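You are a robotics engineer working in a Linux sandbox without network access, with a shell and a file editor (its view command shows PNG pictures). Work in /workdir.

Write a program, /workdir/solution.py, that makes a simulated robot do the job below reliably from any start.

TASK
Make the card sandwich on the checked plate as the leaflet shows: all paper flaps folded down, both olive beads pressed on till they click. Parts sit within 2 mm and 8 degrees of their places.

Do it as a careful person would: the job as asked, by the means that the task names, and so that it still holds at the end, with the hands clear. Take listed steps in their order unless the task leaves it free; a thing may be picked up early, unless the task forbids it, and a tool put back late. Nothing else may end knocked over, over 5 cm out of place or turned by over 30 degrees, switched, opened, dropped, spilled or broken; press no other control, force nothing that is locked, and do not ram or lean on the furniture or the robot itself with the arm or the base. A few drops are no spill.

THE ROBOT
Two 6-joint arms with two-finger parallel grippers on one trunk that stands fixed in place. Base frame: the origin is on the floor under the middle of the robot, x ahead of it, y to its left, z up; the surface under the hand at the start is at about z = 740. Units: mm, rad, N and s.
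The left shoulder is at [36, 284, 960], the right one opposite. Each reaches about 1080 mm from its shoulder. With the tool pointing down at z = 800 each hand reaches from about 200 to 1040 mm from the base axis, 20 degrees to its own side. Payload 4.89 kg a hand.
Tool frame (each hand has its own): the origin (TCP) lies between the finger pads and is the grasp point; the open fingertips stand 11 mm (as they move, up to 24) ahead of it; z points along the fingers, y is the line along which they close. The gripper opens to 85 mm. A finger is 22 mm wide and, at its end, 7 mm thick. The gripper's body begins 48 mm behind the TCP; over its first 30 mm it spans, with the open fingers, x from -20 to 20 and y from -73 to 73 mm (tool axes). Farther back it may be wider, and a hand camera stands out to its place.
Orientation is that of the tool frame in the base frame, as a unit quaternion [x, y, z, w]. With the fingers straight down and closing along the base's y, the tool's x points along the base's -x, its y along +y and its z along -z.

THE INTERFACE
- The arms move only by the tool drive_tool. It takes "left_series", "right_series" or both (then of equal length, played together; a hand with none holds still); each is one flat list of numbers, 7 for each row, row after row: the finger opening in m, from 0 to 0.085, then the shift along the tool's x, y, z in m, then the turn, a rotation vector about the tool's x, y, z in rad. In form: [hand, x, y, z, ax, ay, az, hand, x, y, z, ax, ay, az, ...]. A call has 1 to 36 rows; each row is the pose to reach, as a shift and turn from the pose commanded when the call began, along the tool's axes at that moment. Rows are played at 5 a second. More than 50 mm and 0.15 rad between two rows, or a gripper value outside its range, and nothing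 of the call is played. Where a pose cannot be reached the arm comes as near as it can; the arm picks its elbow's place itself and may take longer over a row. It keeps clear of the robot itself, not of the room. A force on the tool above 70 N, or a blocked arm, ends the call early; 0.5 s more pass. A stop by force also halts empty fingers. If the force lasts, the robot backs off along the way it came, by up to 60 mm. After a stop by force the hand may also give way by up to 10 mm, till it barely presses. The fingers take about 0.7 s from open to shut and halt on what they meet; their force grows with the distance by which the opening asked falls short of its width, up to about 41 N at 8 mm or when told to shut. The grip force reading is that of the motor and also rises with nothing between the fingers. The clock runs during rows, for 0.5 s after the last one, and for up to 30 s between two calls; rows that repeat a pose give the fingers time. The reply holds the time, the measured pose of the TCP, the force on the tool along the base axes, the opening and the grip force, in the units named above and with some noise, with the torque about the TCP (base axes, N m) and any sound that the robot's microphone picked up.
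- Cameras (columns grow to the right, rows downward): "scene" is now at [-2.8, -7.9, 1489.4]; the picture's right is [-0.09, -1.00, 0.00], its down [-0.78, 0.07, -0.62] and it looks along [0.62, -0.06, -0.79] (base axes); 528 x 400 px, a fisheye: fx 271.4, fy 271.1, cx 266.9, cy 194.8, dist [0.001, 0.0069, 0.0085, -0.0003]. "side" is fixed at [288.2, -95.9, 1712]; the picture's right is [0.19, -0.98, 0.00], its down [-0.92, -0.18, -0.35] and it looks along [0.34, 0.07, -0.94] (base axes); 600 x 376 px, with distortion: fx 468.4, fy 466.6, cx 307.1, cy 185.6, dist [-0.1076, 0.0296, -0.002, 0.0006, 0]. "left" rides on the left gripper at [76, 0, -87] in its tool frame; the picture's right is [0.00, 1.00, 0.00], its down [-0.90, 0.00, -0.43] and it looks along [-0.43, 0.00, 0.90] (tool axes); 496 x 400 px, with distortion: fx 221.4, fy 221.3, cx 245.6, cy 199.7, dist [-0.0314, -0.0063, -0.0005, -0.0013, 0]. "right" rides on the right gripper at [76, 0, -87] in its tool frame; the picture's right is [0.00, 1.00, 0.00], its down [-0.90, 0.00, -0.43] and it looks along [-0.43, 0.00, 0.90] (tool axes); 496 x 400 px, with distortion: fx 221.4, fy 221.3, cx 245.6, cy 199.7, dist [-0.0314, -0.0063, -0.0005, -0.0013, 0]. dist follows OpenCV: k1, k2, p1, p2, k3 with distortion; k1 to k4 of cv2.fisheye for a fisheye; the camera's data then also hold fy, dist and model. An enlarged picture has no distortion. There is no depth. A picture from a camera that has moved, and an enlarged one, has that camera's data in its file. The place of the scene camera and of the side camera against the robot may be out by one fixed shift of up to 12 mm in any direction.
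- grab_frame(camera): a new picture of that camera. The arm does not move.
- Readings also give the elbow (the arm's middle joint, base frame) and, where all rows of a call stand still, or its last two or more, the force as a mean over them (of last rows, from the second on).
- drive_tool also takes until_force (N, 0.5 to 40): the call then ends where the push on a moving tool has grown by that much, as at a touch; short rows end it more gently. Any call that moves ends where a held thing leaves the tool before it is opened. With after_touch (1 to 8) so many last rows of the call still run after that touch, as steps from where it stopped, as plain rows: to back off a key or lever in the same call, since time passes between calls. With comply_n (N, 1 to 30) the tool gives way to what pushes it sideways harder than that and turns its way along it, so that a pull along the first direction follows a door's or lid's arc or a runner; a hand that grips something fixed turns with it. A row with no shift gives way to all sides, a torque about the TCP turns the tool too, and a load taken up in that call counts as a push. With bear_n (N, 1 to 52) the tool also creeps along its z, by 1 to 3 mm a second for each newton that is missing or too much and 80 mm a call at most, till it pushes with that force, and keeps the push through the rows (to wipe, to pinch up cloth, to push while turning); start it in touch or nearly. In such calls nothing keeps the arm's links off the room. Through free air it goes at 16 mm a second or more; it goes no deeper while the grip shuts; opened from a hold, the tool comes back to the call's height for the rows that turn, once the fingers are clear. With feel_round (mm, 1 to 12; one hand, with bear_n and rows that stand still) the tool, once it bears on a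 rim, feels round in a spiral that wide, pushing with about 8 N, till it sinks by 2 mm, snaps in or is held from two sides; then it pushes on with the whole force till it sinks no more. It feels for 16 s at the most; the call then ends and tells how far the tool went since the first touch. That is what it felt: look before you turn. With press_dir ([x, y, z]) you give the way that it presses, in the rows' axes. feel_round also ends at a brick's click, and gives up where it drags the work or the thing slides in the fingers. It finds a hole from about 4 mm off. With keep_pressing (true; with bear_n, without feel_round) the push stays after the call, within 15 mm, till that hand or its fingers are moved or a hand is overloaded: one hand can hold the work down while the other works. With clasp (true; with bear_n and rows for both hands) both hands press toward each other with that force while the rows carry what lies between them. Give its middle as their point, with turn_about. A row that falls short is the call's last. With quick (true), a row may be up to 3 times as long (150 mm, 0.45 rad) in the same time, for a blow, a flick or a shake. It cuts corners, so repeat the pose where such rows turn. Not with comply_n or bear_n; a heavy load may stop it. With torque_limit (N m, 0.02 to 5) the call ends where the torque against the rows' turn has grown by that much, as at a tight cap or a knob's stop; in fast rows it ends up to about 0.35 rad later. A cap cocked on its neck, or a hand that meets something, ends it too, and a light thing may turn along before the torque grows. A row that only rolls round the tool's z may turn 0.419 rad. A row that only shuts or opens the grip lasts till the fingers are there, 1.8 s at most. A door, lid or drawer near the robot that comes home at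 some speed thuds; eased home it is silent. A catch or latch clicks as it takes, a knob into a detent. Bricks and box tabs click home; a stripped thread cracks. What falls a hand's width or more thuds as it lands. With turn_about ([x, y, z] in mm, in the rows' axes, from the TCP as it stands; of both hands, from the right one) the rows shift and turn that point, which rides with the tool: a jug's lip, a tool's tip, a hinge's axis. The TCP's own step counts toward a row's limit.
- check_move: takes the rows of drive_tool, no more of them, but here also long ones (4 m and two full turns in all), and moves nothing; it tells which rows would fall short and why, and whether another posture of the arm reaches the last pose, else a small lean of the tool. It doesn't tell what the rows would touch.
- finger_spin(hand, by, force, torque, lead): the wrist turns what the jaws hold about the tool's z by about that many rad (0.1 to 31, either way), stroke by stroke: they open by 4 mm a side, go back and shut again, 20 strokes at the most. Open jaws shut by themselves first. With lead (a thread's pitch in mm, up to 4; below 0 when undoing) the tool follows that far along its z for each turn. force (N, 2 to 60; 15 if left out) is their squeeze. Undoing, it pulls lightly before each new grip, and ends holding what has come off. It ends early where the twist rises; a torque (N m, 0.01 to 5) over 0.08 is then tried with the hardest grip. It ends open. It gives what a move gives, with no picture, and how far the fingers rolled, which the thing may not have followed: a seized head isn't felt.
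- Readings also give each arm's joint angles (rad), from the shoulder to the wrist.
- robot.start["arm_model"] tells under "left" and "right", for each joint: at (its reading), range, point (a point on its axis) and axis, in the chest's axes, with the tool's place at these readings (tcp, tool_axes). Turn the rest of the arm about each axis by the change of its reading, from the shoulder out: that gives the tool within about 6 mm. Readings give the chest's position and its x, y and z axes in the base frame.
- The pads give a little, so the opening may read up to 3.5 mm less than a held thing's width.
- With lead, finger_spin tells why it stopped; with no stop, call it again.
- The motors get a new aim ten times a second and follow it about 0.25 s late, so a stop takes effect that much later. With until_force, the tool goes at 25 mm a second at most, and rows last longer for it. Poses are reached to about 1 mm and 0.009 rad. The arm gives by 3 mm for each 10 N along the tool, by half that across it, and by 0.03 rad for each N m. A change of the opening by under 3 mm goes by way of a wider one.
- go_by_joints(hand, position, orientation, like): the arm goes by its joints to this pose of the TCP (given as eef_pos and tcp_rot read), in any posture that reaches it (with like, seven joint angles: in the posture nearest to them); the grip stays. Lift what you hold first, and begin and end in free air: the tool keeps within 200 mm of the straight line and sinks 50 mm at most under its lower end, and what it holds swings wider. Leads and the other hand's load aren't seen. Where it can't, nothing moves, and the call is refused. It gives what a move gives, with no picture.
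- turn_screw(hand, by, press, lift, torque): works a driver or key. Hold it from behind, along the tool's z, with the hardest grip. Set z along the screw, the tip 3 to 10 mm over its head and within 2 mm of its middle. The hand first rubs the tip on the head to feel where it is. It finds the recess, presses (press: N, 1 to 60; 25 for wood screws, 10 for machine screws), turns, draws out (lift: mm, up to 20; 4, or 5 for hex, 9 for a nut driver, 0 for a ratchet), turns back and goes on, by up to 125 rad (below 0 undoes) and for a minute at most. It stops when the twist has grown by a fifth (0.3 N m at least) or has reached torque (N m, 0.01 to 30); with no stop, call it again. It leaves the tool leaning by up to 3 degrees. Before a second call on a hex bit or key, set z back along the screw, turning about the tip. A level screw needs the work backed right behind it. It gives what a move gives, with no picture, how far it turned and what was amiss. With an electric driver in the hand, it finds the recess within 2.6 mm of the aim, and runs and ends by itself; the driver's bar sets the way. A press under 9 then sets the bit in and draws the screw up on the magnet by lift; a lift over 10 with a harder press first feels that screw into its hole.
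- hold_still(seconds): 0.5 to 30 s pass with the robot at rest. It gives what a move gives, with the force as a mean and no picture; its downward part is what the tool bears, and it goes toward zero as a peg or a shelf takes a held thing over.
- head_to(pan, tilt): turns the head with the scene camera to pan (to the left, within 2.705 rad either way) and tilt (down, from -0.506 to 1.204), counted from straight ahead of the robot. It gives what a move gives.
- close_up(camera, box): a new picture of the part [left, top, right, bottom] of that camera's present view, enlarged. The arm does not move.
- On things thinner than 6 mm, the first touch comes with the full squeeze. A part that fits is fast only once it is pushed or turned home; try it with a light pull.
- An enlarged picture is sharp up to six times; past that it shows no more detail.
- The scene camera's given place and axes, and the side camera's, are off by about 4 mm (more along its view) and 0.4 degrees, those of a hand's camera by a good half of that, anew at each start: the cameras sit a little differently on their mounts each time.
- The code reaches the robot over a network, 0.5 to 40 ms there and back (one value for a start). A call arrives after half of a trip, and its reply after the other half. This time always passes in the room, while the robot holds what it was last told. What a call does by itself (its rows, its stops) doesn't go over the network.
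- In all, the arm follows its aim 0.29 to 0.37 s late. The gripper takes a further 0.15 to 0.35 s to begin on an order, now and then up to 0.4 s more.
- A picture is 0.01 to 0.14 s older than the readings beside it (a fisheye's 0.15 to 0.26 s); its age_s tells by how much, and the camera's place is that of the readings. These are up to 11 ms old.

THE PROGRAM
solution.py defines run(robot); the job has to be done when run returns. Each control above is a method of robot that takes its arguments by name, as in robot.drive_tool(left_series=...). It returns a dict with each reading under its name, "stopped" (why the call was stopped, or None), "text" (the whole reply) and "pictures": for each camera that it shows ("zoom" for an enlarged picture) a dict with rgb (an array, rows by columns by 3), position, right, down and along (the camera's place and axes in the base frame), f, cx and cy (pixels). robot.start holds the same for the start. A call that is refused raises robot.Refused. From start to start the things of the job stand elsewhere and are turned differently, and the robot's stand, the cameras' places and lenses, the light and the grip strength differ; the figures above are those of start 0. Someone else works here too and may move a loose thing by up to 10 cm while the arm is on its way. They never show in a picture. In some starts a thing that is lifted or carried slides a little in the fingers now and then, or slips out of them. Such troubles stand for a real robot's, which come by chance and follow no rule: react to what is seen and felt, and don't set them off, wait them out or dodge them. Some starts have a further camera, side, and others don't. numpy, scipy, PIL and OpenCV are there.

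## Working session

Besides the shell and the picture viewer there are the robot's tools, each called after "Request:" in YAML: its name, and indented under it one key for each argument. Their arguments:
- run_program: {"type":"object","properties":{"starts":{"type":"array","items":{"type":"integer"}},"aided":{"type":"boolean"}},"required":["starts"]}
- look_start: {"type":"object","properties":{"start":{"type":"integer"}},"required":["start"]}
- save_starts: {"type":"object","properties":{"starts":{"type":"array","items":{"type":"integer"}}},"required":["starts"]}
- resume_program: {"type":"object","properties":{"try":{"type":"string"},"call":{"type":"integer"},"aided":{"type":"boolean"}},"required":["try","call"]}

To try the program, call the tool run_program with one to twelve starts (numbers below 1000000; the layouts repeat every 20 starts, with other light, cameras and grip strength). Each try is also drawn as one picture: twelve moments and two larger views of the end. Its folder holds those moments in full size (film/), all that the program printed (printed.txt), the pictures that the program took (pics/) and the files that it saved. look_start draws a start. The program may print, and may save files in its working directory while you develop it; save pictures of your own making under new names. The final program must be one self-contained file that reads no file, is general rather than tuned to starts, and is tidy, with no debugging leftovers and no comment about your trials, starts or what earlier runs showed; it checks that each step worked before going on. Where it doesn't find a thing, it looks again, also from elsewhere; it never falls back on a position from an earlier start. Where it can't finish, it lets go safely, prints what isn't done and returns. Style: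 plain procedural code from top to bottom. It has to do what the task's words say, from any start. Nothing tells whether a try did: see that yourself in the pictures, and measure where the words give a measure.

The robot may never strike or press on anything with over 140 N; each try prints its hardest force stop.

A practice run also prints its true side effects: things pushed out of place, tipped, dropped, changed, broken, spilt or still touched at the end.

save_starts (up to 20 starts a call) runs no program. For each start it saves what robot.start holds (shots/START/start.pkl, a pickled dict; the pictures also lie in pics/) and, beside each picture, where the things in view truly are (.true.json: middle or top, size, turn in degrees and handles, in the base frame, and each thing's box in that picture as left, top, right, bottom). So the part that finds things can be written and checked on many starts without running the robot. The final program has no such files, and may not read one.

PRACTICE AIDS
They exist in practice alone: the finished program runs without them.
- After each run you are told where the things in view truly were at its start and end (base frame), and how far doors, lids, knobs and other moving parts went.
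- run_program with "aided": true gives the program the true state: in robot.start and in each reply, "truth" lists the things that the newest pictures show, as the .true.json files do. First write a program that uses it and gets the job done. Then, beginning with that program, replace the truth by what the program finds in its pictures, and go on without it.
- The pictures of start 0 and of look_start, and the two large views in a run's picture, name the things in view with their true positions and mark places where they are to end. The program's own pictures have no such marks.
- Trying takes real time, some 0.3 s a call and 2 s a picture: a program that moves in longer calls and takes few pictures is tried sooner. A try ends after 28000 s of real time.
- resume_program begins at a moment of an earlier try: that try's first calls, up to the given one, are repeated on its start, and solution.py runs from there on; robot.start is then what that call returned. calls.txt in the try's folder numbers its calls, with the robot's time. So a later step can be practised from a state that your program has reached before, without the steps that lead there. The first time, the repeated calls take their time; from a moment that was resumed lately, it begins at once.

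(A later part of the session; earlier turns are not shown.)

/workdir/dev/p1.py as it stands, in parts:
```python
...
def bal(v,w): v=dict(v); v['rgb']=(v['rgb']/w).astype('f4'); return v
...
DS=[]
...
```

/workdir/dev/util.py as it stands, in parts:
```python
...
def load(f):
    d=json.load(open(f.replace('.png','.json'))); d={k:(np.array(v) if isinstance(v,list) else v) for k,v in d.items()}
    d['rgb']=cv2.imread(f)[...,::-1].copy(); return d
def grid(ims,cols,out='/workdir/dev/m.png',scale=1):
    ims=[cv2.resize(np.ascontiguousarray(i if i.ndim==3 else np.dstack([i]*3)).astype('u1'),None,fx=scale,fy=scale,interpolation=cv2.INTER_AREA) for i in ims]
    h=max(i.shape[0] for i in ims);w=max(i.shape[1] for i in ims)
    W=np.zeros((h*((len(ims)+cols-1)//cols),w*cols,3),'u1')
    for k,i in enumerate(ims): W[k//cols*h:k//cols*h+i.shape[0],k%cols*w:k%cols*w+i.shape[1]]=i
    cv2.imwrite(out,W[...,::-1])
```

```bash
cd /workdir && cat dev/t1.py && echo ------- && cat dev/t2.py && echo ------- && cat dev/quiet.py && echo ------ && cat dev/p1.py && echo ----- && cat dev/util.py dev/mont.py
```

```text
np.set_printoptions(precision=2,suppress=True,linewidth=200)
def tr(name,r=None): return [t for t in (r or state['reply']).get('truth',[]) if name in t['name']]
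def st(h,tag):
    r=state['reply']; m=measured(h)
    print(tag,r['clock'],m[:3],np.degrees(m[3:]),'tip',round(m[2]-tip_ahead(r[h+'_opening']),1),r[h+'_force'],r[h+'_opening'],r[h+'_grasp_force'],(r['stopped'] or '')[:70],[l for l in r['text'].split('\n') if 'sound' in l or 'click' in l or 'heard' in l])

def rel(h,name):
    r=state['robot'].grab_frame(camera=h); m=measured(h)
    print('     truth',[(np.array(t['centre'])-m[:3],t.get('yaw'),t.get('tilt')) for t in tr(name,r) if 'flap' not in t['name']],[t['now'] for t in tr(name,r) if 'flap' in t['name']])
def fold(h,name,top):
    P,yaw=state['plate'][h]
    for sw,half in ((0,28.5),(-SIDE[h]*np.pi/2,30)):
        at=lambda g,z: make_pose([P[0],P[1],z+tip_ahead(g)],yaw+sw)
        move(h,at(85,P[2]+65),opening=85)
        move(h,at(85,top+5),step=15)
        gs=np.linspace(85,2*half-20,8)
        play(h,[at(g,top+5) for g in gs],gs)
        move(h,at(gs[-1],top-3),step=2); st(h,'press')
        move(h,at(gs[-1],P[2]+65))
def run(robot):
    begin(robot)
    T={t['name']:t for t in robot.start['truth'] if 'flap' not in t['name']}
    off=np.array(T['seeded bread tile']['centre'])-[645,-160,767]
    PL=np.array([615,-35,765.5])+off
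    park('left'); calibrate('right',PL,0); park('right'); calibrate('left',PL,0)
    top=765.5; cur='left'
    for name in ['pale','lettuce','ham','cheese','onion','dark','bacon','tomato','egg','seeded']:
        t=[t for n,t in T.items() if name in n][0]; c=np.array([*t['centre'][:2],t['foot_top_z'][1]]); th=t['size'][2]
        h='left' if c[1]>PL[1] else 'right'
        if h!=cur: park(cur); cur=h
        print('==',name)
        for k in range(3):
            yaw=np.radians(t['yaw']+90+(6 if name=='cheese' else 0)); w=t['size'][0]-(5 if name=='cheese' else 0)
            g=make_pose(c+UP*(tip_ahead(w)-th-(2.5 if c[2]-th>760 else -0.5)),yaw)
            move(h,shifted(g,UP*80),shifted(g,UP*25),opening=85)
            t=[t for t in tr(name,robot.grab_frame(camera=h))+tr(name,robot.grab_frame(camera='scene')) if 'flap' not in t['name']][0]; c0=c; c=np.array([*t['centre'][:2],t['foot_top_z'][1]])
            if np.linalg.norm(c-c0)<2: break
            print('MOVED',c0,t)
        move(h,g,step=20)
        gs=np.linspace(85,w-10,8); play(h,[g]*9,[*gs,gs[-1]]); st(h,'grip'); rel(h,name)
        m=measured(h); depth=m[2]-c[2]
        P,py=state['plate'][h]
        up=P[2]+PIN_HEIGHT+6+th+depth
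        move(h,make_pose([*g[:2],up+10],yaw),make_pose([*P[:2],up],py+np.radians(6 if name=='cheese' else 0)),step=25,settle=1); st(h,'over'); rel(h,name)
        m=measured(h); A=axes_of(m); mid=m[:3]+A[:,2]*depth
        s,p,q=find_holes(look(h,mid,36),mid,A,30)[0]
        d=wrap(np.arctan2(*(p-q)[1::-1])-np.radians(135)-py,np.pi); e=(p+q)/2-P
        print('in hand',((p+q)/2-mid),np.array([np.linalg.norm(p-q),np.degrees(d)]),e)
        goal=make_pose([m[0]-e[0],m[1]-e[1],up],m[5]-d); move(h,goal)
        move(h,shifted(goal,UP*(top+th+depth+3-up)),step=4,until_force=6); st(h,'down')
        set_fingers(h,min(85,w+12)); move(h,shifted(goal,UP*10),step=25)
        top+=th
        if name in('pale','dark'): fold(h,name,top); top+=.5
    for t,s in zip(tr('bead',robot.start),(1,-1)):
        if t['tilt']>5: continue
        c=np.array(t['centre']); h='left' if c[1]>PL[1] else 'right'
        if h!=cur: park(cur); cur=h
        for k in range(3):
            g=make_pose(c+UP*(24.3-10+3))
            move(h,make_pose([*c[:2],870]),shifted(g,UP*25),opening=36)
            t=min(tr('bead',robot.grab_frame(camera=h))+tr('bead',robot.grab_frame(camera='scene')),key=lambda t:np.linalg.norm(t['centre']-c)); c0=c; c=np.array(t['centre'])
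            if np.linalg.norm(c-c0)<2: break
            print('MOVED',c0,t)
        move(h,g,step=10,until_force=6); play(h,[g]*5,[28,20,12,4,4]); st(h,'grip'); rel(h,'bead')
        P,py=state['plate'][h]; pin=P+PIN*s+UP*53
        goal=make_pose(pin+UP*(27.3+4))
        move(h,make_pose([*c[:2],860]),shifted(goal,UP*10),goal,step=25); move(h,goal); rel(h,'bead'); look(h,goal[:3]-UP*17,25)
        move(h,shifted(goal,-UP*18),step=1,until_force=4); st(h,'touch'); rel(h,'bead')
        for k in range(7):
            rise(h,-1.5); st(h,'push')
        rel(h,'bead'); print(state['reply']['text'][-200:])
        set_fingers(h,30); move(h,shifted(goal,UP*20)); rel(h,'bead')
-------
np.set_printoptions(precision=2,suppress=True,linewidth=200)
def tr(name,r=None): return [t for t in (r or state['reply']).get('truth',[]) if name in t['name']]
def st(h,tag):
    r=state['reply']; m=measured(h)
    print(tag,r['clock'],m[:3],np.degrees(m[3:]),'tip',round(m[2]-tip_ahead(r[h+'_opening']),1),r[h+'_force'],r[h+'_opening'],r[h+'_grasp_force'],(r['stopped'] or '')[:70],[l for l in r['text'].split('\n') if 'sound' in l or 'click' in l or 'heard' in l])


def run(robot):
    import pickle
    begin(robot); D={'truth':robot.start['truth'],'survey':{},'cards':[],'beads':[],'plate':{}}
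    T={t['name']:t for t in robot.start['truth'] if 'flap' not in t['name']}
    off=np.array(T['seeded bread tile']['centre'])-[645,-160,767]
    PL=np.array([615,-35,765.5])+off; D['PL']=PL
    park('left'); park('right'); robot.head_to(pan=0,tilt=0.87); robot.hold_still(seconds=0.5)
    D['wide']=robot.grab_frame(camera='scene')['pictures']['scene']
    D['scene']=robot.close_up(camera='scene',box=[164,110,364,290])['pictures']['zoom']
    for h,s in SIDE.items():
        move(h,viewpoint(PL,230,0,0.3),settle=2); D['plate'][h]=snap(h,PL,80)
        calibrate(h,PL,0)
        move(h,make_pose(PL+[-30,s*190,350]),settle=2)
        D['survey'][h]=[look(h,PL+[x,s*y,0],95) for x in(-170,-10,150) for y in (60,260,440)]
        for t in robot.start['truth']:
            c=np.array(t['centre'])
            if 'flap' in t['name'] or 'napkin' in t['name'] or (c[1]-PL[1])*s<0: continue
            if 'bead' in t['name']:
                vs=[]
                for d in ([60,0,110],[10,-60,100],[10,60,100],[0,0,50]):
                    move(h,make_pose(c+d),settle=1); vs.append(look(h,c,22))
                D['beads'].append((h,t,vs))
            else:
                vs=[]
                for d in ([60,0,110],[0,0,45]):
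                    move(h,make_pose(c+d),settle=1); vs.append(look(h,c,48))
                D['cards'].append((h,t,vs))
            rise(h,60)
        park(h)
    pickle.dump(D,open('D.pkl','wb'))
-------

_run=run
def run(robot):
    import sys,traceback,io
    out=sys.stdout; sys.stdout=open('log.txt','w')
    try: _run(robot)
    except Exception: traceback.print_exc(file=sys.stdout); out.write(traceback.format_exc()[-500:])
    finally: sys.stdout.close(); sys.stdout=out
------
from util import *
exec(open('/workdir/src/a_core.py').read().replace("    print('   holes'","    #print('   holes'").replace("total = xx + yy + 0.05","total = xx + yy + 0.002/grain**2"))
def white_of(view,middle):
    flat,points=flatten(view,middle,np.eye(3),38,1.0)
    px=flat.reshape(-1,3).astype(float)+1
    blue=px[:,2]/px[:,0]
    w=px[(blue<np.quantile(blue,.2))&(px[:,1]>np.median(px[:,1]))]
    w=w[w.max(1)<=max(250,np.quantile(w.max(1),.2))]
    return np.median(w/w[:,1:2],0),np.median(w,0)
def bal(v,w): v=dict(v); v['rgb']=(v['rgb']/w).astype('f4'); return v
def mosaic(views,mid,half,grain):
    tot=0;ws=1e-6
    for v in views:
        flat,points=flatten(v,mid,np.eye(3),half,grain); uv=project(v,points)
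        w=np.clip(np.minimum(uv,np.array(v['rgb'].shape[1::-1])-uv).min(-1),0,40)[...,None].astype('f4')
        tot=tot+flat*w; ws=ws+w
    return tot/ws,points
def feats(flat,points,c,ang):
    q=(points-c)@turn(ang); r=np.hypot(q[...,0],q[...,1]); L=np.log(flat+5)
    ch=np.stack([L[...,0]-L[...,1],L[...,2]-L[...,1]],-1)
    ring=(r>19)&(r<22)|(r>10.5)&(r<12); sq=np.maximum(abs(q[...,0])-30,abs(q[...,1])-28.5); rim=(sq>1)&(sq<4)&(np.minimum(abs(q[...,0]),abs(q[...,1]))<16)
    return np.r_[ch[r<8].mean(0),ch[ring].mean(0),np.median(L[rim][:,0])-np.median(L[ring][:,0]),np.median(ch[rim],0)]
DS=[]
for f in sorted(glob.glob('/workdir/runs/01[12]*/D.pkl')):
    D=pickle.load(open(f,'rb')); D['W']={h:white_of(camera(D['plate'][h]),D['PL'])[0] for h in SIDE}; DS.append(D)
if __name__=='__main__':
  F={}
  for D in DS:
    print([white_of(camera(D['plate'][h]),D['PL']) for h in SIDE])
    for h,t,vs in D['cards']:
        c=np.array([*t['centre'][:2],t['foot_top_z'][1]])
        for v in vs:
            v=bal(v,D['W'][h]); s,p,q=find_holes(v,c,np.eye(3),30)[0]
            F.setdefault(t['name'],[]).append(np.r_[feats(*flatten(v,c,np.eye(3),40,.5),(p+q)/2,np.radians(t['yaw']+90)),s])
    for h,s in SIDE.items():
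        flat,points=mosaic([bal(v,D['W'][h]) for v in D['survey'][h]],D['PL']+[-10,s*210,1],250,.5)
        score=ring_scores(flat,.5)
        pk=np.argwhere((score == ndimage.maximum_filter(score,8))&(score>.25)); H=[(points[i,j],score[i,j]) for i,j in pk]
        prs=sorted([(s+t,(p+q)/2) for k,(p,s) in enumerate(H) for q,t in H[:k] if abs(np.linalg.norm(p-q)-31.1)<3],key=lambda a:-a[0])
        print(h,[(round(float(s),2),round(min(np.linalg.norm(c[:2]-t['centre'][:2]) for _,t,_ in D['cards']))) for s,c in prs[:8]])
  for k,v in F.items(): print(f'{k:22}',np.mean(v,0),np.abs(v-np.mean(v,0)).max(0))
  grid([bal(v,D['W'][h])['rgb'].clip(0,255) for D in DS for h,t,vs in D['beads'] for v in vs[::3]],8,scale=.45)
-----
import json,glob,sys,numpy as np,cv2,pickle
np.set_printoptions(precision=2,suppress=True,linewidth=200)
def load(f):
    d=json.load(open(f.replace('.png','.json'))); d={k:(np.array(v) if isinstance(v,list) else v) for k,v in d.items()}
    d['rgb']=cv2.imread(f)[...,::-1].copy(); return d
def grid(ims,cols,out='/workdir/dev/m.png',scale=1):
    ims=[cv2.resize(np.ascontiguousarray(i if i.ndim==3 else np.dstack([i]*3)).astype('u1'),None,fx=scale,fy=scale,interpolation=cv2.INTER_AREA) for i in ims]
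    h=max(i.shape[0] for i in ims);w=max(i.shape[1] for i in ims)
    W=np.zeros((h*((len(ims)+cols-1)//cols),w*cols,3),'u1')
    for k,i in enumerate(ims): W[k//cols*h:k//cols*h+i.shape[0],k%cols*w:k%cols*w+i.shape[1]]=i
    cv2.imwrite(out,W[...,::-1])
import sys
from PIL import Image, ImageDraw
def mont(files,out,cols=3,scale=1.0):
    ims=[Image.open(f).convert('RGB') for f in files]
    ims=[i.resize((int(i.width*scale),int(i.height*scale)),Image.LANCZOS) for i in ims]
    w=max(i.width for i in ims);h=max(i.height for i in ims)
    W=Image.new('RGB',(w*cols,h*((len(ims)+cols-1)//cols)))
    for k,i in enumerate(ims):
        ImageDraw.Draw(i).text((2,2),files[k].split('/')[-1],fill=(255,0,255))
        W.paste(i,((k%cols)*w,(k//cols)*h))
    W.save(out)
if __name__=='__main__':
    mont(sys.argv[3:],'/workdir/dev/m.png',int(sys.argv[1]),float(sys.argv[2]))
```

```bash
cd /workdir/dev && cat > v2.py <<'E'
from p1 import *
grid([D['scene']['rgb'] for D in DS],3,scale=0.8)
print(DS[0]['scene']['rgb'].shape,{k:v for k,v in DS[0]['scene'].items() if k!='rgb'})
E
python v2.py
```

```text
(528, 528, 3) {'position': array([  -0.4,   -0. , 1492.2]), 'right': array([ 0., -1.,  0.]), 'down': array([-0.76, -0.  , -0.64]), 'along': array([ 0.64,  0.  , -0.76]), 'f': 653.9, 'cx': 272.1, 'cy': 249.1, 'age_s': 0.237}
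```

View /workdir/dev/m.png

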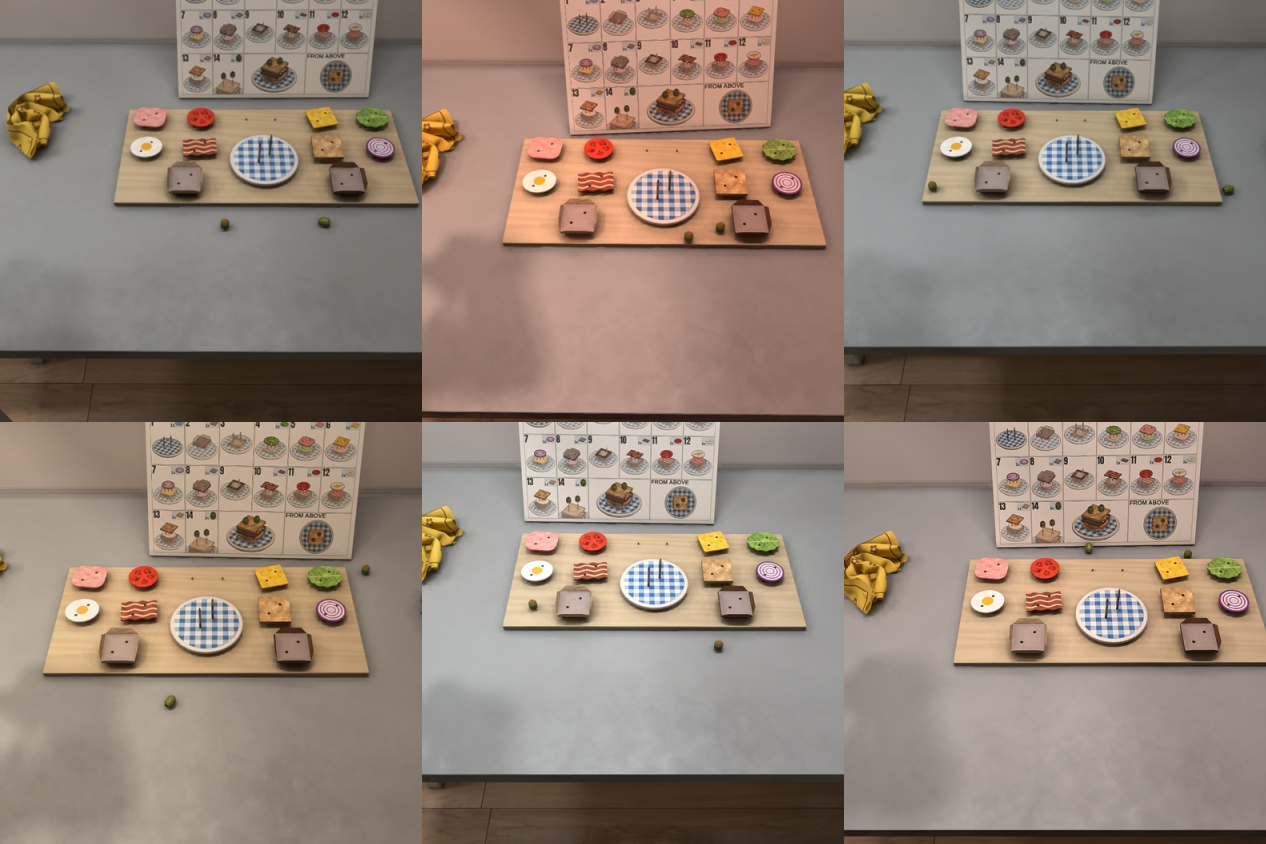

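View /workdir/start0/pics/000_side.png

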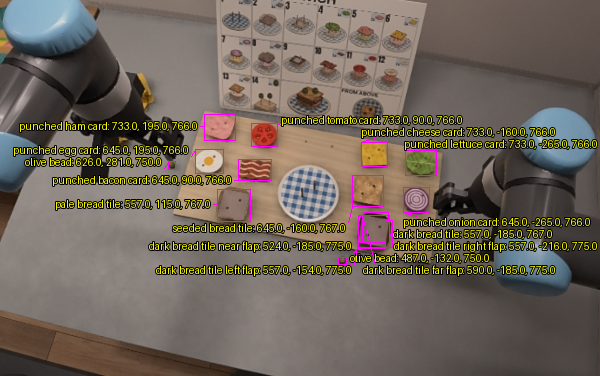

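```bash
cd /workdir/dev && cat tab.py; cat > tab2.py <<'E'
from util import *
for k in range(20):
    T={}
    for f in glob.glob(f'/workdir/shots/{k}/pics/*.true.json'):
        d=json.load(open(f)); d=d if isinstance(d,list) else d.get('things',d)
        for t in d:
            T[(t['name'],tuple(t.get('centre',[0])))]=t
    s=[t for t in T.values() if t['name']=='seeded bread tile']
    off=np.array(s[0]['centre'])-[645,-160,767]
    print(k,off[:2],[(list(map(int,np.array(t['centre'])-off)),t['tilt'],t['yaw']) for t in T.values() if 'bead' in t['name']],set(t['name'] for t in T.values() if not any(w in t['name'] for w in('bead','card','tile'))))
print([t for t in T.values() if 'bead' in t['name']])
E
python tab2.py
```

```text
import json,pickle,glob
for i in range(20):
    T={}
    for f in glob.glob(f'shots/{i}/pics/*.true.json'):
        for t in json.load(open(f))['things']:
            T[(t['name'],tuple(t['centre']))]=t
    s=pickle.load(open(f'shots/{i}/start.pkl','rb'))
    print('==',i,s['left_eef_pos'],s['right_eef_pos'],s['chest position'],s['head pan, tilt'],list(s['pictures']), s['left_tcp_rot'],s['right_tcp_rot'])
    print('; '.join(f"{k[0].replace('punched ','').replace(' card','').replace(' bread tile','')} {k[1][0]:.0f},{k[1][1]:.0f},{k[1][2]:.0f} {t.get('yaw',t.get('now'))} {t.get('tilt') or ''}" for k,t in sorted(T.items())))
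0 [0. 0.] [([626, 281, 750], 0, 24.0), ([487, -132, 750], 0, 170.0)] set()
1 [50.  0.] [([492, -57, 750], 0, -31.0), ([771, -83, 762], 0, -173.0)] set()
2 [100. -50.] [([788, 117, 750], 0, 56.0), ([707, -21, 762], 0, 54.0)] set()
3 [-50. 100.] [([478, -131, 750], 0, -145.0), ([813, 252, 750], 0, -122.0)] {'yellow napkin'}
4 [   0. -100.] [([535, 57, 762], 0, 54.0), ([506, -103, 750], 0, -106.0)] set()
5 [100. -50.] [([468, 41, 750], 0, -76.0), ([475, -136, 748], 90, -13.0)] set()
6 [100.   0.] [([473, -148, 750], 0, -47.0), ([559, 193, 762], 0, 49.0)] set()
7 [   0. -100.] [([789, -85, 750], 0, -112.0), ([567, 181, 762], 0, 97.0)] set()
8 [50.  0.] [([566, -131, 762], 0, -80.0), ([499, -173, 750], 0, 121.0)] set()
9 [  0. -50.] [([789, -204, 750], 0, 92.0), ([810, 0, 749], 112, 108.0)] set()
10 [50.  0.] [([586, 228, 762], 0, -18.0), ([715, -97, 762], 0, -45.0)] set()
11 [0. 0.] [([729, 261, 750], 0, 40.0), ([560, 170, 762], 0, -178.0)] set()
12 [  50. -100.] [([729, -76, 762], 0, -127.0), ([811, 199, 750], 0, -44.0)] set()
13 [0. 0.] [([470, -197, 750], 0, 100.0), ([491, -128, 750], 0, 138.0)] set()
14 [0. 0.] [([524, -77, 762], 0, 53.0), ([544, -133, 762], 0, 145.0)] set()
15 [0. 0.] [([791, 90, 750], 0, 142.0), ([462, -89, 750], 0, -161.0)] set()
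16 [100.   0.] [([543, 227, 762], 0, -179.0), ([549, -334, 748], 90, -163.0)] set()
17 [0. 0.] [([823, 204, 750], 0, -99.0), ([734, 12, 762], 0, -136.0)] set()
18 [0. 0.] [([822, 200, 750], 0, -17.0), ([488, -186, 750], 0, -81.0)] set()
19 [ 0. 50.] [([461, 23, 748], 90, 63.0), ([768, -355, 750], 0, -103.0)] {'blue napkin'}
[{'name': 'olive bead', 'centre': [461.0, 73.0, 748.0], 'size': [16.0, 16.0, 20.0], 'yaw': 63.0, 'tilt': 90, 'foot_top_z': [738.0, 758.0], 'box': [75, 39, 88, 56]}, {'name': 'olive bead', 'centre': [768.0, -305.0, 750.0], 'size': [16.0, 16.0, 20.0], 'yaw': -103.0, 'tilt': 0, 'foot_top_z': [740.0, 760.0], 'box': [-35, 204, -24, 212]}]
```

```bash
cd /workdir/dev && python - <<'E'
from p1 import *
grid([bal(v,D['W'][h])['rgb'].clip(0,255) for D in DS for h,t,vs in D['beads'] for v in vs],8,scale=.36)
E
```

```text
(no output)
```

View /workdir/dev/m.png

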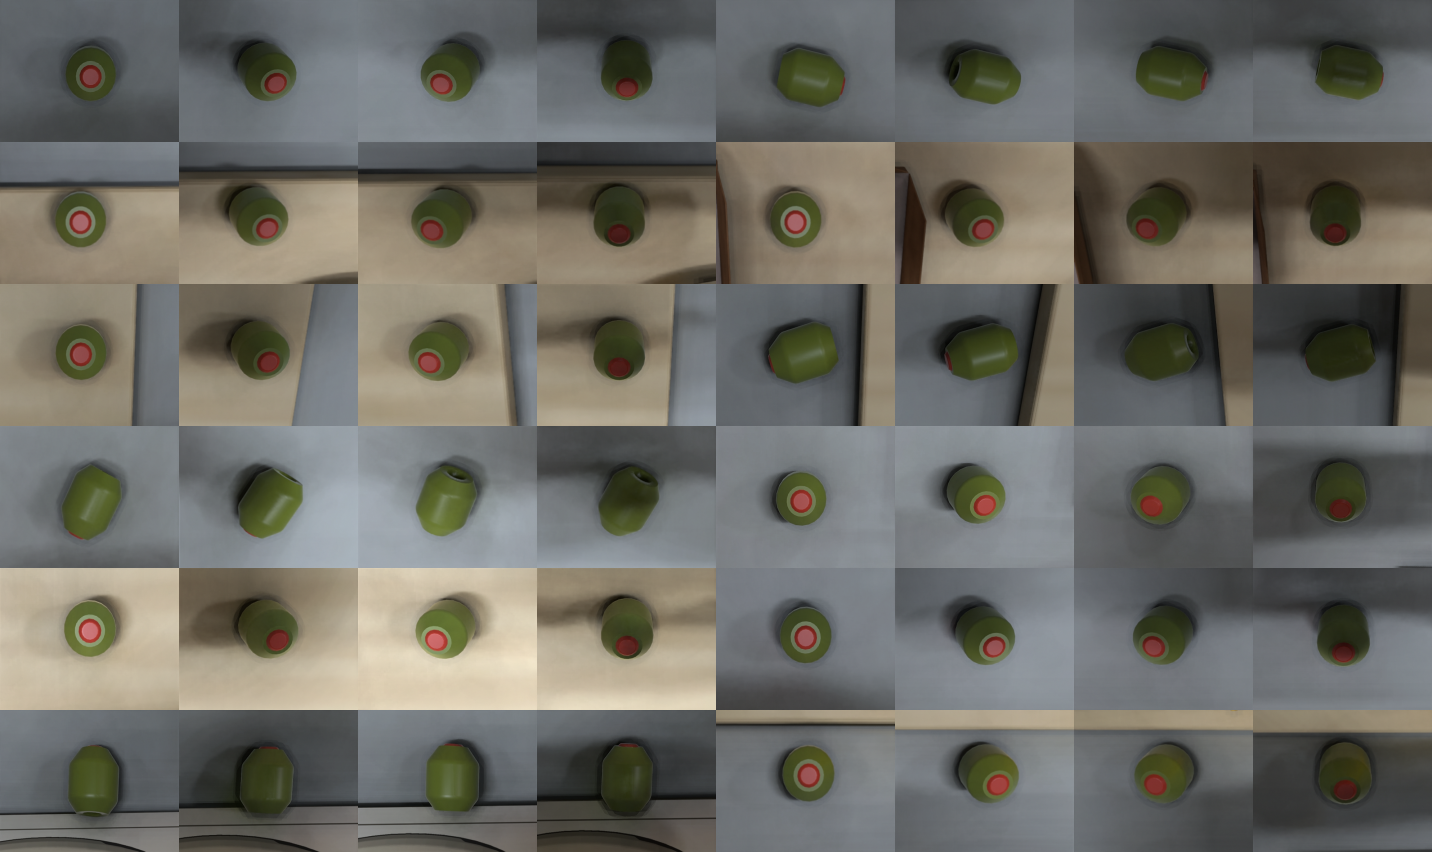

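```bash
cd /workdir && cp src/a_core.py dev/old_core.py && sed -i "s#/workdir/src/a_core.py#/workdir/dev/old_core.py#" dev/p1.py && cat > src/a_core.py <<'E'
"""Builds the card sandwich on the checked plate. Units are mm, rad and N, in the base frame.

A pose is (x, y, z, lean about x, lean about y, yaw); with all angles zero the tool points down.
"""
import cv2
import numpy as np
from scipy import ndimage, signal
from scipy.optimize import least_squares
from scipy.spatial.transform import Rotation

UP = np.array([0.0, 0.0, 1.0])
LEVEL = np.eye(3)
SIDE = {"left": 1, "right": -1}
TOOL_DOWN = np.diag([-1.0, 1.0, -1.0])
LENS_PLACE = np.array([75.6, 0.0, -86.5])
LENS_AXES = np.array([[0.0, 1.0, 0.0], [-0.9026, 0.0, -0.4305], [-0.4305, 0.0, 0.9026]]).T

TABLE = 740.0
PLATE_HEIGHT = 25.5
PLATE_RADIUS = 66.0
CHECK = 9.833
PIN = np.array([-11.0, 11.0, 0.0])
PIN_SPAN = 2 * np.linalg.norm(PIN)
PIN_HEIGHT = 53.0
HOLE_RADIUS = 2.75

# The layers in the leaflet's order. Size: x, y and thickness. Skew: turn of the edges against the holes.
# Tint: log red/green and log blue/green of the middle, then of the rest of the face.
# Crust: log brightness of the flaps against the face.
CARDS = {
    "pale bread": {"size": (60, 57, 6), "tint": (0.10, -0.02, 0.10, -0.01), "crust": -0.05},
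    "lettuce": {"size": (60, 69, 3), "tint": (-0.20, -0.67, -0.22, -0.71)},
    "ham": {"size": (57, 64, 3), "tint": (0.37, -0.02, 0.34, -0.01)},
    "cheese": {"size": (54, 54, 3), "tint": (0.22, -1.10, 0.21, -1.07), "skew": 0.105},
    "onion": {"size": (56, 56, 3), "tint": (0.19, 0.18, 0.28, 0.28)},
    "dark bread": {"size": (60, 57, 6), "tint": (0.10, -0.02, 0.10, -0.01), "crust": -0.58},
    "bacon": {"size": (46, 66, 3), "tint": (0.54, -0.25, 0.51, -0.23)},
    "tomato": {"size": (58, 58, 3), "tint": (1.17, -0.33, 1.21, -0.30)},
    "egg": {"size": (56, 62, 3), "tint": (0.32, -1.33, -0.01, -0.02)},
    "seeded bread": {"size": (60, 57, 6), "tint": (0.21, -0.34, 0.22, -0.35)},
}
# Radius and height of the bead's outline about its middle, from the bored end to the red end.
BEAD = np.array([[5.0, -10.0], [8.0, -6.0], [8.0, 4.0], [4.5, 9.0], [2.6, 10.0]])

state = {}


class Unfinished(Exception):
    """A step could not be done."""


# ---------------------------------------------------------------- geometry

def turn(angle):
    return Rotation.from_rotvec(UP * angle).as_matrix()


def unit(v):
    return v / np.linalg.norm(v, axis=-1, keepdims=True)


def wrap(angle, period=2 * np.pi):
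    return (angle + period / 2) % period - period / 2


def heading(v):
    return np.arctan2(v[1], v[0])


def make_pose(place, yaw=0.0, lean=(0.0, 0.0)):
    return np.array([*place, lean[0], lean[1], yaw], float)


def shifted(pose, shift):
    return pose + np.r_[shift, 0.0, 0.0, 0.0]


def at_height(pose, height):
    return shifted(pose, UP * (height - pose[2]))


def axes_of(pose):
    return Rotation.from_rotvec([pose[3], pose[4], 0.0]).as_matrix() @ turn(pose[5]) @ TOOL_DOWN


def lean_to(direction):
    """The rotation vector that tips the vertical over to this direction."""
    hinge = np.cross(UP, direction)
    return hinge / max(np.linalg.norm(hinge), 1e-9) * np.arctan2(np.linalg.norm(hinge), direction[2])


def pose_of(place, axes, near_yaw):
    lean = lean_to(-axes[:, 2])
    flat = Rotation.from_rotvec(-lean).as_matrix() @ axes @ TOOL_DOWN
    return make_pose(place, near_yaw + wrap(heading(flat[:, 0]) - near_yaw), lean)


def tip_ahead(opening):
    """How far the fingertips stand ahead of the TCP."""
    return np.interp(opening, [0, 16, 28, 40, 48, 57, 70, 85], [23.9, 24.3, 23.7, 22.5, 21.3, 19.5, 16.1, 11.0])


def behind(pose, distance):
    return shifted(pose, -axes_of(pose)[:, 2] * distance)


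# ---------------------------------------------------------------- moving

def read(hand, name):
    return np.array(state["reply"][f"{hand}_{name}"], float)


def measured(hand):
    axes = Rotation.from_quat(read(hand, "tcp_rot")).as_matrix()
    return pose_of(read(hand, "eef_pos"), axes, state["aim"][hand][5])


def play(hand, poses, openings, **options):
    """Drives through the poses, one a row. Returns False if the robot stopped early."""
    for first in range(0, len(poses), 20):
        base = state["aim"][hand]
        axes = axes_of(base)
        series = []
        for pose, opening in zip(poses[first:first + 20], openings[first:first + 20]):
            shift = axes.T @ (pose[:3] - base[:3]) / 1000
            series += [opening / 1000, *shift, *Rotation.from_matrix(axes.T @ axes_of(pose)).as_rotvec()]
        reply = state["robot"].drive_tool(**{f"{hand}_series": [float(v) for v in series]}, **options)
        state["reply"], state["opening"][hand] = reply, opening
        state["clicks"] += any(line.startswith("heard") and ("snap" in line or "click" in line)
                               for line in reply["text"].splitlines())
        dbg_call(hand, options)
        if reply["stopped"]:
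            state["aim"][hand] = measured(hand)
            return False
        state["aim"][hand] = np.array(pose)
        if np.linalg.norm(read(hand, "force")) < 3:
            state["aim"][hand] += (measured(hand) - pose) * [0.7, 0.7, 0.7, 0.4, 0.4, 0.4]
    return True


def move(hand, *goals, step=45.0, opening=None, settle=0, **options):
    """Goes through the goals in straight lines, by at most step a row."""
    poses, last = [], state["aim"][hand]
    for goal in goals:
        way = goal - last
        count = int(max(np.linalg.norm(way[:3]) / step, (np.hypot(*way[3:5]) + abs(way[5])) / 0.14)) + 1
        poses += [last + way * (k + 1) / count for k in range(count)]
        last = goal
    poses += [last] * settle
    opening = state["opening"][hand] if opening is None else opening
    return play(hand, poses, [opening] * len(poses), **options)


def travel(hand, goal, **options):
    """Goes up, across above the pins and down to the goal."""
    here, clear = state["aim"][hand], TABLE + PLATE_HEIGHT + PIN_HEIGHT + 45
    corners = [at_height(pose, clear) for pose in (here, goal) if pose[2] < clear]
    return move(hand, *corners, goal, **options)


def set_fingers(hand, opening):
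    """Opens or shuts slowly, with the fingertips keeping their depth."""
    now = float(np.clip(read(hand, "opening"), 0, 85))
    openings = [*np.linspace(now, opening, int(abs(opening - now) / 5) + 2)[1:], opening]
    return play(hand, [behind(state["aim"][hand], tip_ahead(gap) - tip_ahead(now)) for gap in openings], openings)


def park(hand):
    here = state["aim"][hand]
    rest = make_pose([450, 420 * SIDE[hand], 1000])
    if np.linalg.norm(here - rest) > 10:
        move(hand, at_height(here, max(here[2], 930)), rest)


def nearer_hand(point):
    """Picks the hand for this place and takes the other out of its way."""
    hand, other = ("left", "right") if point[1] > state["plate"]["left"][0][1] else ("right", "left")
    park(other)
    return hand


# ---------------------------------------------------------------- pictures

def camera(picture, fix=np.zeros(7), white=1.0):
    """A picture with its pinhole model, corrected by fix (shift, turn, focal scale) and white balance."""
    axes = Rotation.from_matrix(np.stack([picture["right"], picture["down"], picture["along"]], 1)).as_matrix()
    return {"rgb": (picture["rgb"] / white).astype(np.float32),
            "place": picture["position"] + axes @ fix[:3],
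            "axes": axes @ Rotation.from_rotvec(fix[3:6]).as_matrix(),
            "f": picture["f"] * (1 + fix[6]),
            "centre": np.array([picture["cx"], picture["cy"]])}


def project(view, points):
    q = (points - view["place"]) @ view["axes"]
    return q[..., :2] / q[..., 2:] * view["f"] + view["centre"]


def rays(view, pixels):
    flat = (pixels - view["centre"]) / view["f"]
    return unit(np.concatenate([flat, np.ones_like(flat[..., :1])], -1) @ view["axes"].T)


def on_level(view, pixels, height):
    way = rays(view, pixels)
    return view["place"] + way * (height - view["place"][2]) / way[..., 2:]


def triangulate(views, points):
    """Where the lines of sight through these points meet, and by how much they miss."""
    ways = [unit(point - view["place"]) for view, point in zip(views, points)]
    across = [LEVEL - np.outer(way, way) for way in ways]
    spot = np.linalg.solve(sum(across), sum(a @ view["place"] for a, view in zip(across, views)))
    return spot, max(np.linalg.norm(a @ (spot - view["place"])) for a, view in zip(across, views))


def snap(hand, point, half):
    """An enlarged picture from the hand's camera, reaching half to each side of the point."""
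    pose, lens = measured(hand), state["lens"][hand]
    q = ((point - pose[:3]) @ axes_of(pose) - LENS_PLACE) @ LENS_AXES
    flat = q[:2] / q[2]
    pixel = flat * (1 + lens["dist"][0] * flat @ flat) * lens["f"] + [lens["cx"], lens["cy"]]
    reach = np.clip(half * lens["f"] / q[2], 20, 190) * np.array([1.25, 1.0])
    middle = np.clip(pixel, reach, lens["rgb"].shape[1::-1] - reach)
    box = [round(edge) for edge in (*(middle - reach), *(middle + reach))]
    return state["robot"].close_up(camera=hand, box=box)["pictures"]["zoom"]


def look(hand, point, half):
    return camera(snap(hand, point, half), state["fix"][hand], state["white"][hand])


def viewpoint(point, distance, yaw=0.0, pitch=0.0):
    """The pose from which the hand's camera looks straight at the point."""
    pose = make_pose(point, yaw, turn(yaw)[:2, 1] * pitch)
    return shifted(pose, -axes_of(pose) @ (LENS_PLACE + LENS_AXES[:, 2] * distance))


def look_twice(hand, point, half):
    """A stereo pair of the point."""
    views = []
    for side in (-SIDE[hand], SIDE[hand]):
        travel(hand, make_pose(point + [-20, 55 * side, 115]), opening=85, settle=2)
        views.append(look(hand, point, half))
    return views


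def lattice(middle, axes, half, grain):
    """Evenly spaced points of a plane; half is one reach, or one for each of its axes."""
    x, y = (np.arange(-count, count + 1) * grain for count in np.round(np.ones(2) * half / grain))
    return middle + x[:, None, None] * axes[:, 0] + y[None, :, None] * axes[:, 1]


def colours(view, points):
    """The colours that the view shows at a grid of points."""
    pixels = project(view, points).astype(np.float32)
    return cv2.remap(view["rgb"], pixels[..., 0], pixels[..., 1], cv2.INTER_LINEAR, borderMode=cv2.BORDER_REPLICATE)


def tint(rgb):
    """Log red/green and log blue/green, which depend little on the brightness."""
    light = np.log(rgb + 5)
    return light[..., [0, 2]] - light[..., [1]]


E
cat > src/b_plate.py <<'E'
# ---------------------------------------------------------------- the plate

def spot_checks(view, middle, half, grain, yaws):
    """Strength, middle and yaw of the best match with the plate's checks."""
    points = lattice(middle, LEVEL, half, grain)
    blue = tint(colours(view, points)) @ [-1, 1]
    blue -= ndimage.gaussian_filter(blue, CHECK / grain)
    disc = np.linalg.norm(lattice(0, LEVEL, 6 * CHECK, grain), axis=2) < 6 * CHECK
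    matches = []
    for yaw in yaws:
        phase = (points @ turn(yaw))[..., :2] * np.pi / CHECK
        waves = signal.fftconvolve(blue[..., None] * np.exp(1j * phase), disc[..., None] / disc.sum(), "same", (0, 1))
        strength = abs(waves).min(2)
        best = np.unravel_index(strength.argmax(), strength.shape)
        offset = wrap(np.angle(waves[best]) - phase[best] - np.pi / 2, np.pi) * CHECK / np.pi
        matches.append((strength[best], points[best] + turn(yaw)[:, :2] @ offset, yaw))
    return max(matches, key=lambda match: match[0])


def find_plate():
    """Rough place and yaw of the plate, from the head camera."""
    robot = state["robot"]
    for pan, tilt in [(0, 0.87), (0.45, 0.87), (-0.45, 0.87), (0, 0.65), (0, 1.1)]:
        robot.head_to(pan=pan, tilt=tilt)
        robot.hold_still(seconds=0.5)
        view = camera(robot.close_up(camera="scene", box=[164, 110, 364, 290])["pictures"]["zoom"])
        middle = on_level(view, view["centre"], TABLE + PLATE_HEIGHT)
        strength, middle, yaw = spot_checks(view, middle, 400, 2.5, np.radians(np.arange(-45, 45, 3)))
        dbg("plate", strength, middle, yaw)
        if strength > 0.05:
            return middle, yaw
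    raise Unfinished("the checked plate was not found")


def check_edges(view, middle, yaw):
    """Pixels on the edges between checks, with each edge's place, normal and polarity on the plate."""
    lines = [(i, j) for i in range(-5, 6) for j in np.arange(-5.5, 6) if np.hypot(i, j) < 5.4]
    spots = np.array([[i, j, 0] for i, j in lines] + [[j, i, 0] for i, j in lines]) * CHECK
    normals = np.repeat(LEVEL[:2], len(lines), 0)
    across = np.linspace(-3, 3, 61)
    cuts = spots[:, None] + normals[:, None] * across[:, None]
    rgb = np.array([colours(view, (cuts + normals[:, None, [1, 0, 2]] * along) @ turn(yaw).T + middle)
                    for along in np.linspace(-2.5, 2.5, 7)], float)
    slope = ndimage.gaussian_filter1d(rgb[..., 0].mean(0), 3, order=1, axis=1)
    weight = np.clip(abs(slope) - 0.4 * abs(slope).max(1, keepdims=True), 1e-9, None)
    offset = weight @ across / weight.sum(1)
    free = rgb[..., 2].min((0, 2)) > 0.6 * rgb[..., 2].max((0, 2))
    seen = project(view, (spots + normals * offset[:, None])[free] @ turn(yaw).T + middle)
    return seen, spots[free], normals[free], np.sign(slope.sum(1))[free]


def white_point(view, middle):
    """The colour cast, from the white checks."""
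    rgb = colours(view, lattice(middle, LEVEL, 38, 1.0)).reshape(-1, 3) + 1
    blue = rgb[:, 2] / rgb[:, 0]
    white = rgb[(blue < np.quantile(blue, 0.2)) & (rgb[:, 1] > np.median(rgb[:, 1]))]
    white = white[white.max(1) <= max(250, np.quantile(white.max(1), 0.2))]
    return np.median(white / white[:, 1:2], 0)


def calibrate(hand, middle, yaw, distance):
    """Fits the hand camera's mounting error and the plate's pose to five views of the checks."""
    records = []
    for swing, pitch, farther in [(0, -0.2, 100), (1.4, 0, 10), (0.7, -0.35, 0), (-0.9, 0, 10), (0, 0.3, 0)]:
        move(hand, viewpoint(middle, distance + farther, -SIDE[hand] * swing, pitch), opening=85, settle=2)
        picture = snap(hand, middle, 68 if records else 90)
        _, middle, yaw = spot_checks(camera(picture), middle, 100, 1.0, yaw + np.radians(np.arange(-2, 3)))
        records.append((picture, *check_edges(camera(picture), middle, yaw)))

    def misfit(x):
        errors = [[x[6] * 20]]
        for shot, seen, spots, normals, polarity in records:
            points = (on_level(camera(shot, x[:7]), seen, x[9]) - x[7:10]) @ turn(x[10])
            errors.append(((points - spots) * normals).sum(1) - polarity * x[11])
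        return np.concatenate(errors)

    fit = least_squares(misfit, np.r_[np.zeros(7), middle, yaw, 0], loss="soft_l1", f_scale=0.1, x_scale="jac")
    view, middle = camera(picture, fit.x[:7]), fit.x[7:10]
    pins = np.array([PIN, -PIN])[:, None] + UP * np.linspace(5, 40, 15)[:, None]
    yaws = [fit.x[10], wrap(fit.x[10] + np.pi / 2, np.pi)]
    yaw = min(yaws, key=lambda angle: colours(view, middle + pins @ turn(angle).T)[..., 2].mean())
    state["fix"][hand], state["white"][hand], state["plate"][hand] = fit.x[:7], white_point(view, middle), (middle, yaw)
    dbg("calib", hand, fit.x.round(4), yaw, np.median(abs(fit.fun)).round(3), len(fit.fun), state["white"][hand])
    return len(fit.fun) > 300 and np.median(abs(fit.fun)) < 0.25


E
cat > dev/dbg.py <<'E'


np.set_printoptions(precision=2, suppress=True, linewidth=200)
def dbg(*a):
    print(f"[{state.get('reply',{}).get('clock',0):.0f}]", *[round(float(x),3) if isinstance(x,(float,np.floating)) else x for x in a])
def dbg_call(h, options):
    r=state['reply']; heard=[l for l in r['text'].split('\n') if 'heard' in l]
    if r['stopped'] or heard or options: dbg_st(h,'  call '+str(options))
def dbg_st(h,tag):
    r=state['reply']; m=measured(h)
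    dbg(tag,h[0],m[:3],np.degrees(m[3:]),'tip',round(m[2]-tip_ahead(r[h+'_opening']),1),'F',r[h+'_force'],'op',r[h+'_opening'],r[h+'_grasp_force'],(r['stopped'] or '')[:90],[l for l in r['text'].split('\n') if 'heard' in l])
E
cat > dev/lib.py <<'E'
from util import *
import os
for f in sorted(glob.glob('/workdir/src/*.py'))+['/workdir/dev/dbg.py']: exec(compile(open(f).read(),f,'exec'))
def datasets(): return [pickle.load(open(f,'rb')) for f in sorted(glob.glob('/workdir/runs/01[12]*/D.pkl'))]
E
cd dev && python - <<'E'
from lib import *
import time
for D in datasets():
    v=camera(D['scene']); t=time.time()
    s,m,y=spot_checks(v,on_level(v,v['centre'],765.5),400,2.5,np.radians(np.arange(-45,45,3)))
    print(round(s,3),m-D['PL'],y,round(time.time()-t,1),end=' | ')
    uv=project(v,D['PL']).astype(int); v['rgb'][uv[1]-50:uv[1]+50,uv[0]-60:uv[0]+60]=100
    print('no plate',round(spot_checks(v,on_level(v,v['centre'],765.5),400,2.5,np.radians(np.arange(-45,45,3)))[0],3),end=' | ')
    for h in SIDE:
        v=camera(D['plate'][h]); s,m2,y=spot_checks(v,m,100,1.,np.radians(np.arange(-2,3))); print(round(s,3),m2-D['PL'],y,len(check_edges(v,m2,y)[0]),white_point(v,m2),end=' ')
    print()
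E
grep -h "heard" /workdir/runs/00[89]*/log.txt | head -3
```

```text
0.085 [ 2.82 -4.64  0.  ] 0.0 0.5 | no plate 0.024 | 0.131 [0.17 0.32 0.  ] 0.0 132 [1.06 1.   0.93] 0.127 [1.08 2.3  0.  ] 0.0 160 [1.05 1.   0.95] 
0.082 [ 9.18 -8.28  0.  ] 0.0 0.5 | no plate 0.028 | 0.137 [ 3.73 -0.92  0.  ] 0.0 143 [1.03 1.   1.  ] 0.126 [ 1.56 -2.79  0.  ] 0.0 171 [1.06 1.   0.98] 
0.087 [ 6.7  16.33  0.  ] 0.0 0.5 | no plate 0.019 | 0.129 [-1.42 -2.93  0.  ] 0.0 167 [1.08 1.   0.9 ] 0.132 [-0.96 -1.93  0.  ] 0.0 153 [1.06 1.   0.92] 
0.089 [-4.18  4.76  0.  ] 0.0 0.5 | no plate 0.02 | 0.124 [ 0.96 -0.08  0.  ] 0.0 167 [1.17 1.   0.85] 0.125 [-0.93 -1.01  0.  ] 0.0 137 [1.11 1.   0.88] 
0.086 [ 2.52  7.54 -0.  ] 0.0 0.5 | no plate 0.021 | 0.129 [-3.48 -0.39 -0.  ] 0.0 157 [1.02 1.   0.94] 0.134 [-1.61  0.17 -0.  ] 0.0 158 [1.02 1.   1.  ] 
0.093 [17.72 -6.27 -0.  ] 0.0 0.5 | no plate 0.029 | 0.129 [-1.52  0.4  -0.  ] 0.0 133 [1.06 1.   0.94] 0.128 [-2.16  0.53 -0.  ] 0.0 169 [1.05 1.   0.95] 
touch 272.5 [604.1 -24.  836.1] [ 0.   -0.   -0.34] tip 811.8 [0.7, 0.6, 0.1] 15.7 41.0 stopped in row 17 (left hand): the force on the tool changed by as muc ['heard: snap']
touch 299.2 [626.7 -46.2 836.2] [ 0.11 -0.23  0.  ] tip 811.9 [0.0, 0.1, -0.6] 15.5 40.9 stopped in row 17 (right hand): the force on the tool changed by as mu ['heard: snap']
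push 267.9 [654.8 -23.1 836.2] [-0.11 -0.11 -0.23] tip 811.9 [-0.9, -3.8, 5.5] 15.4 43.0  ['heard: snap']
```

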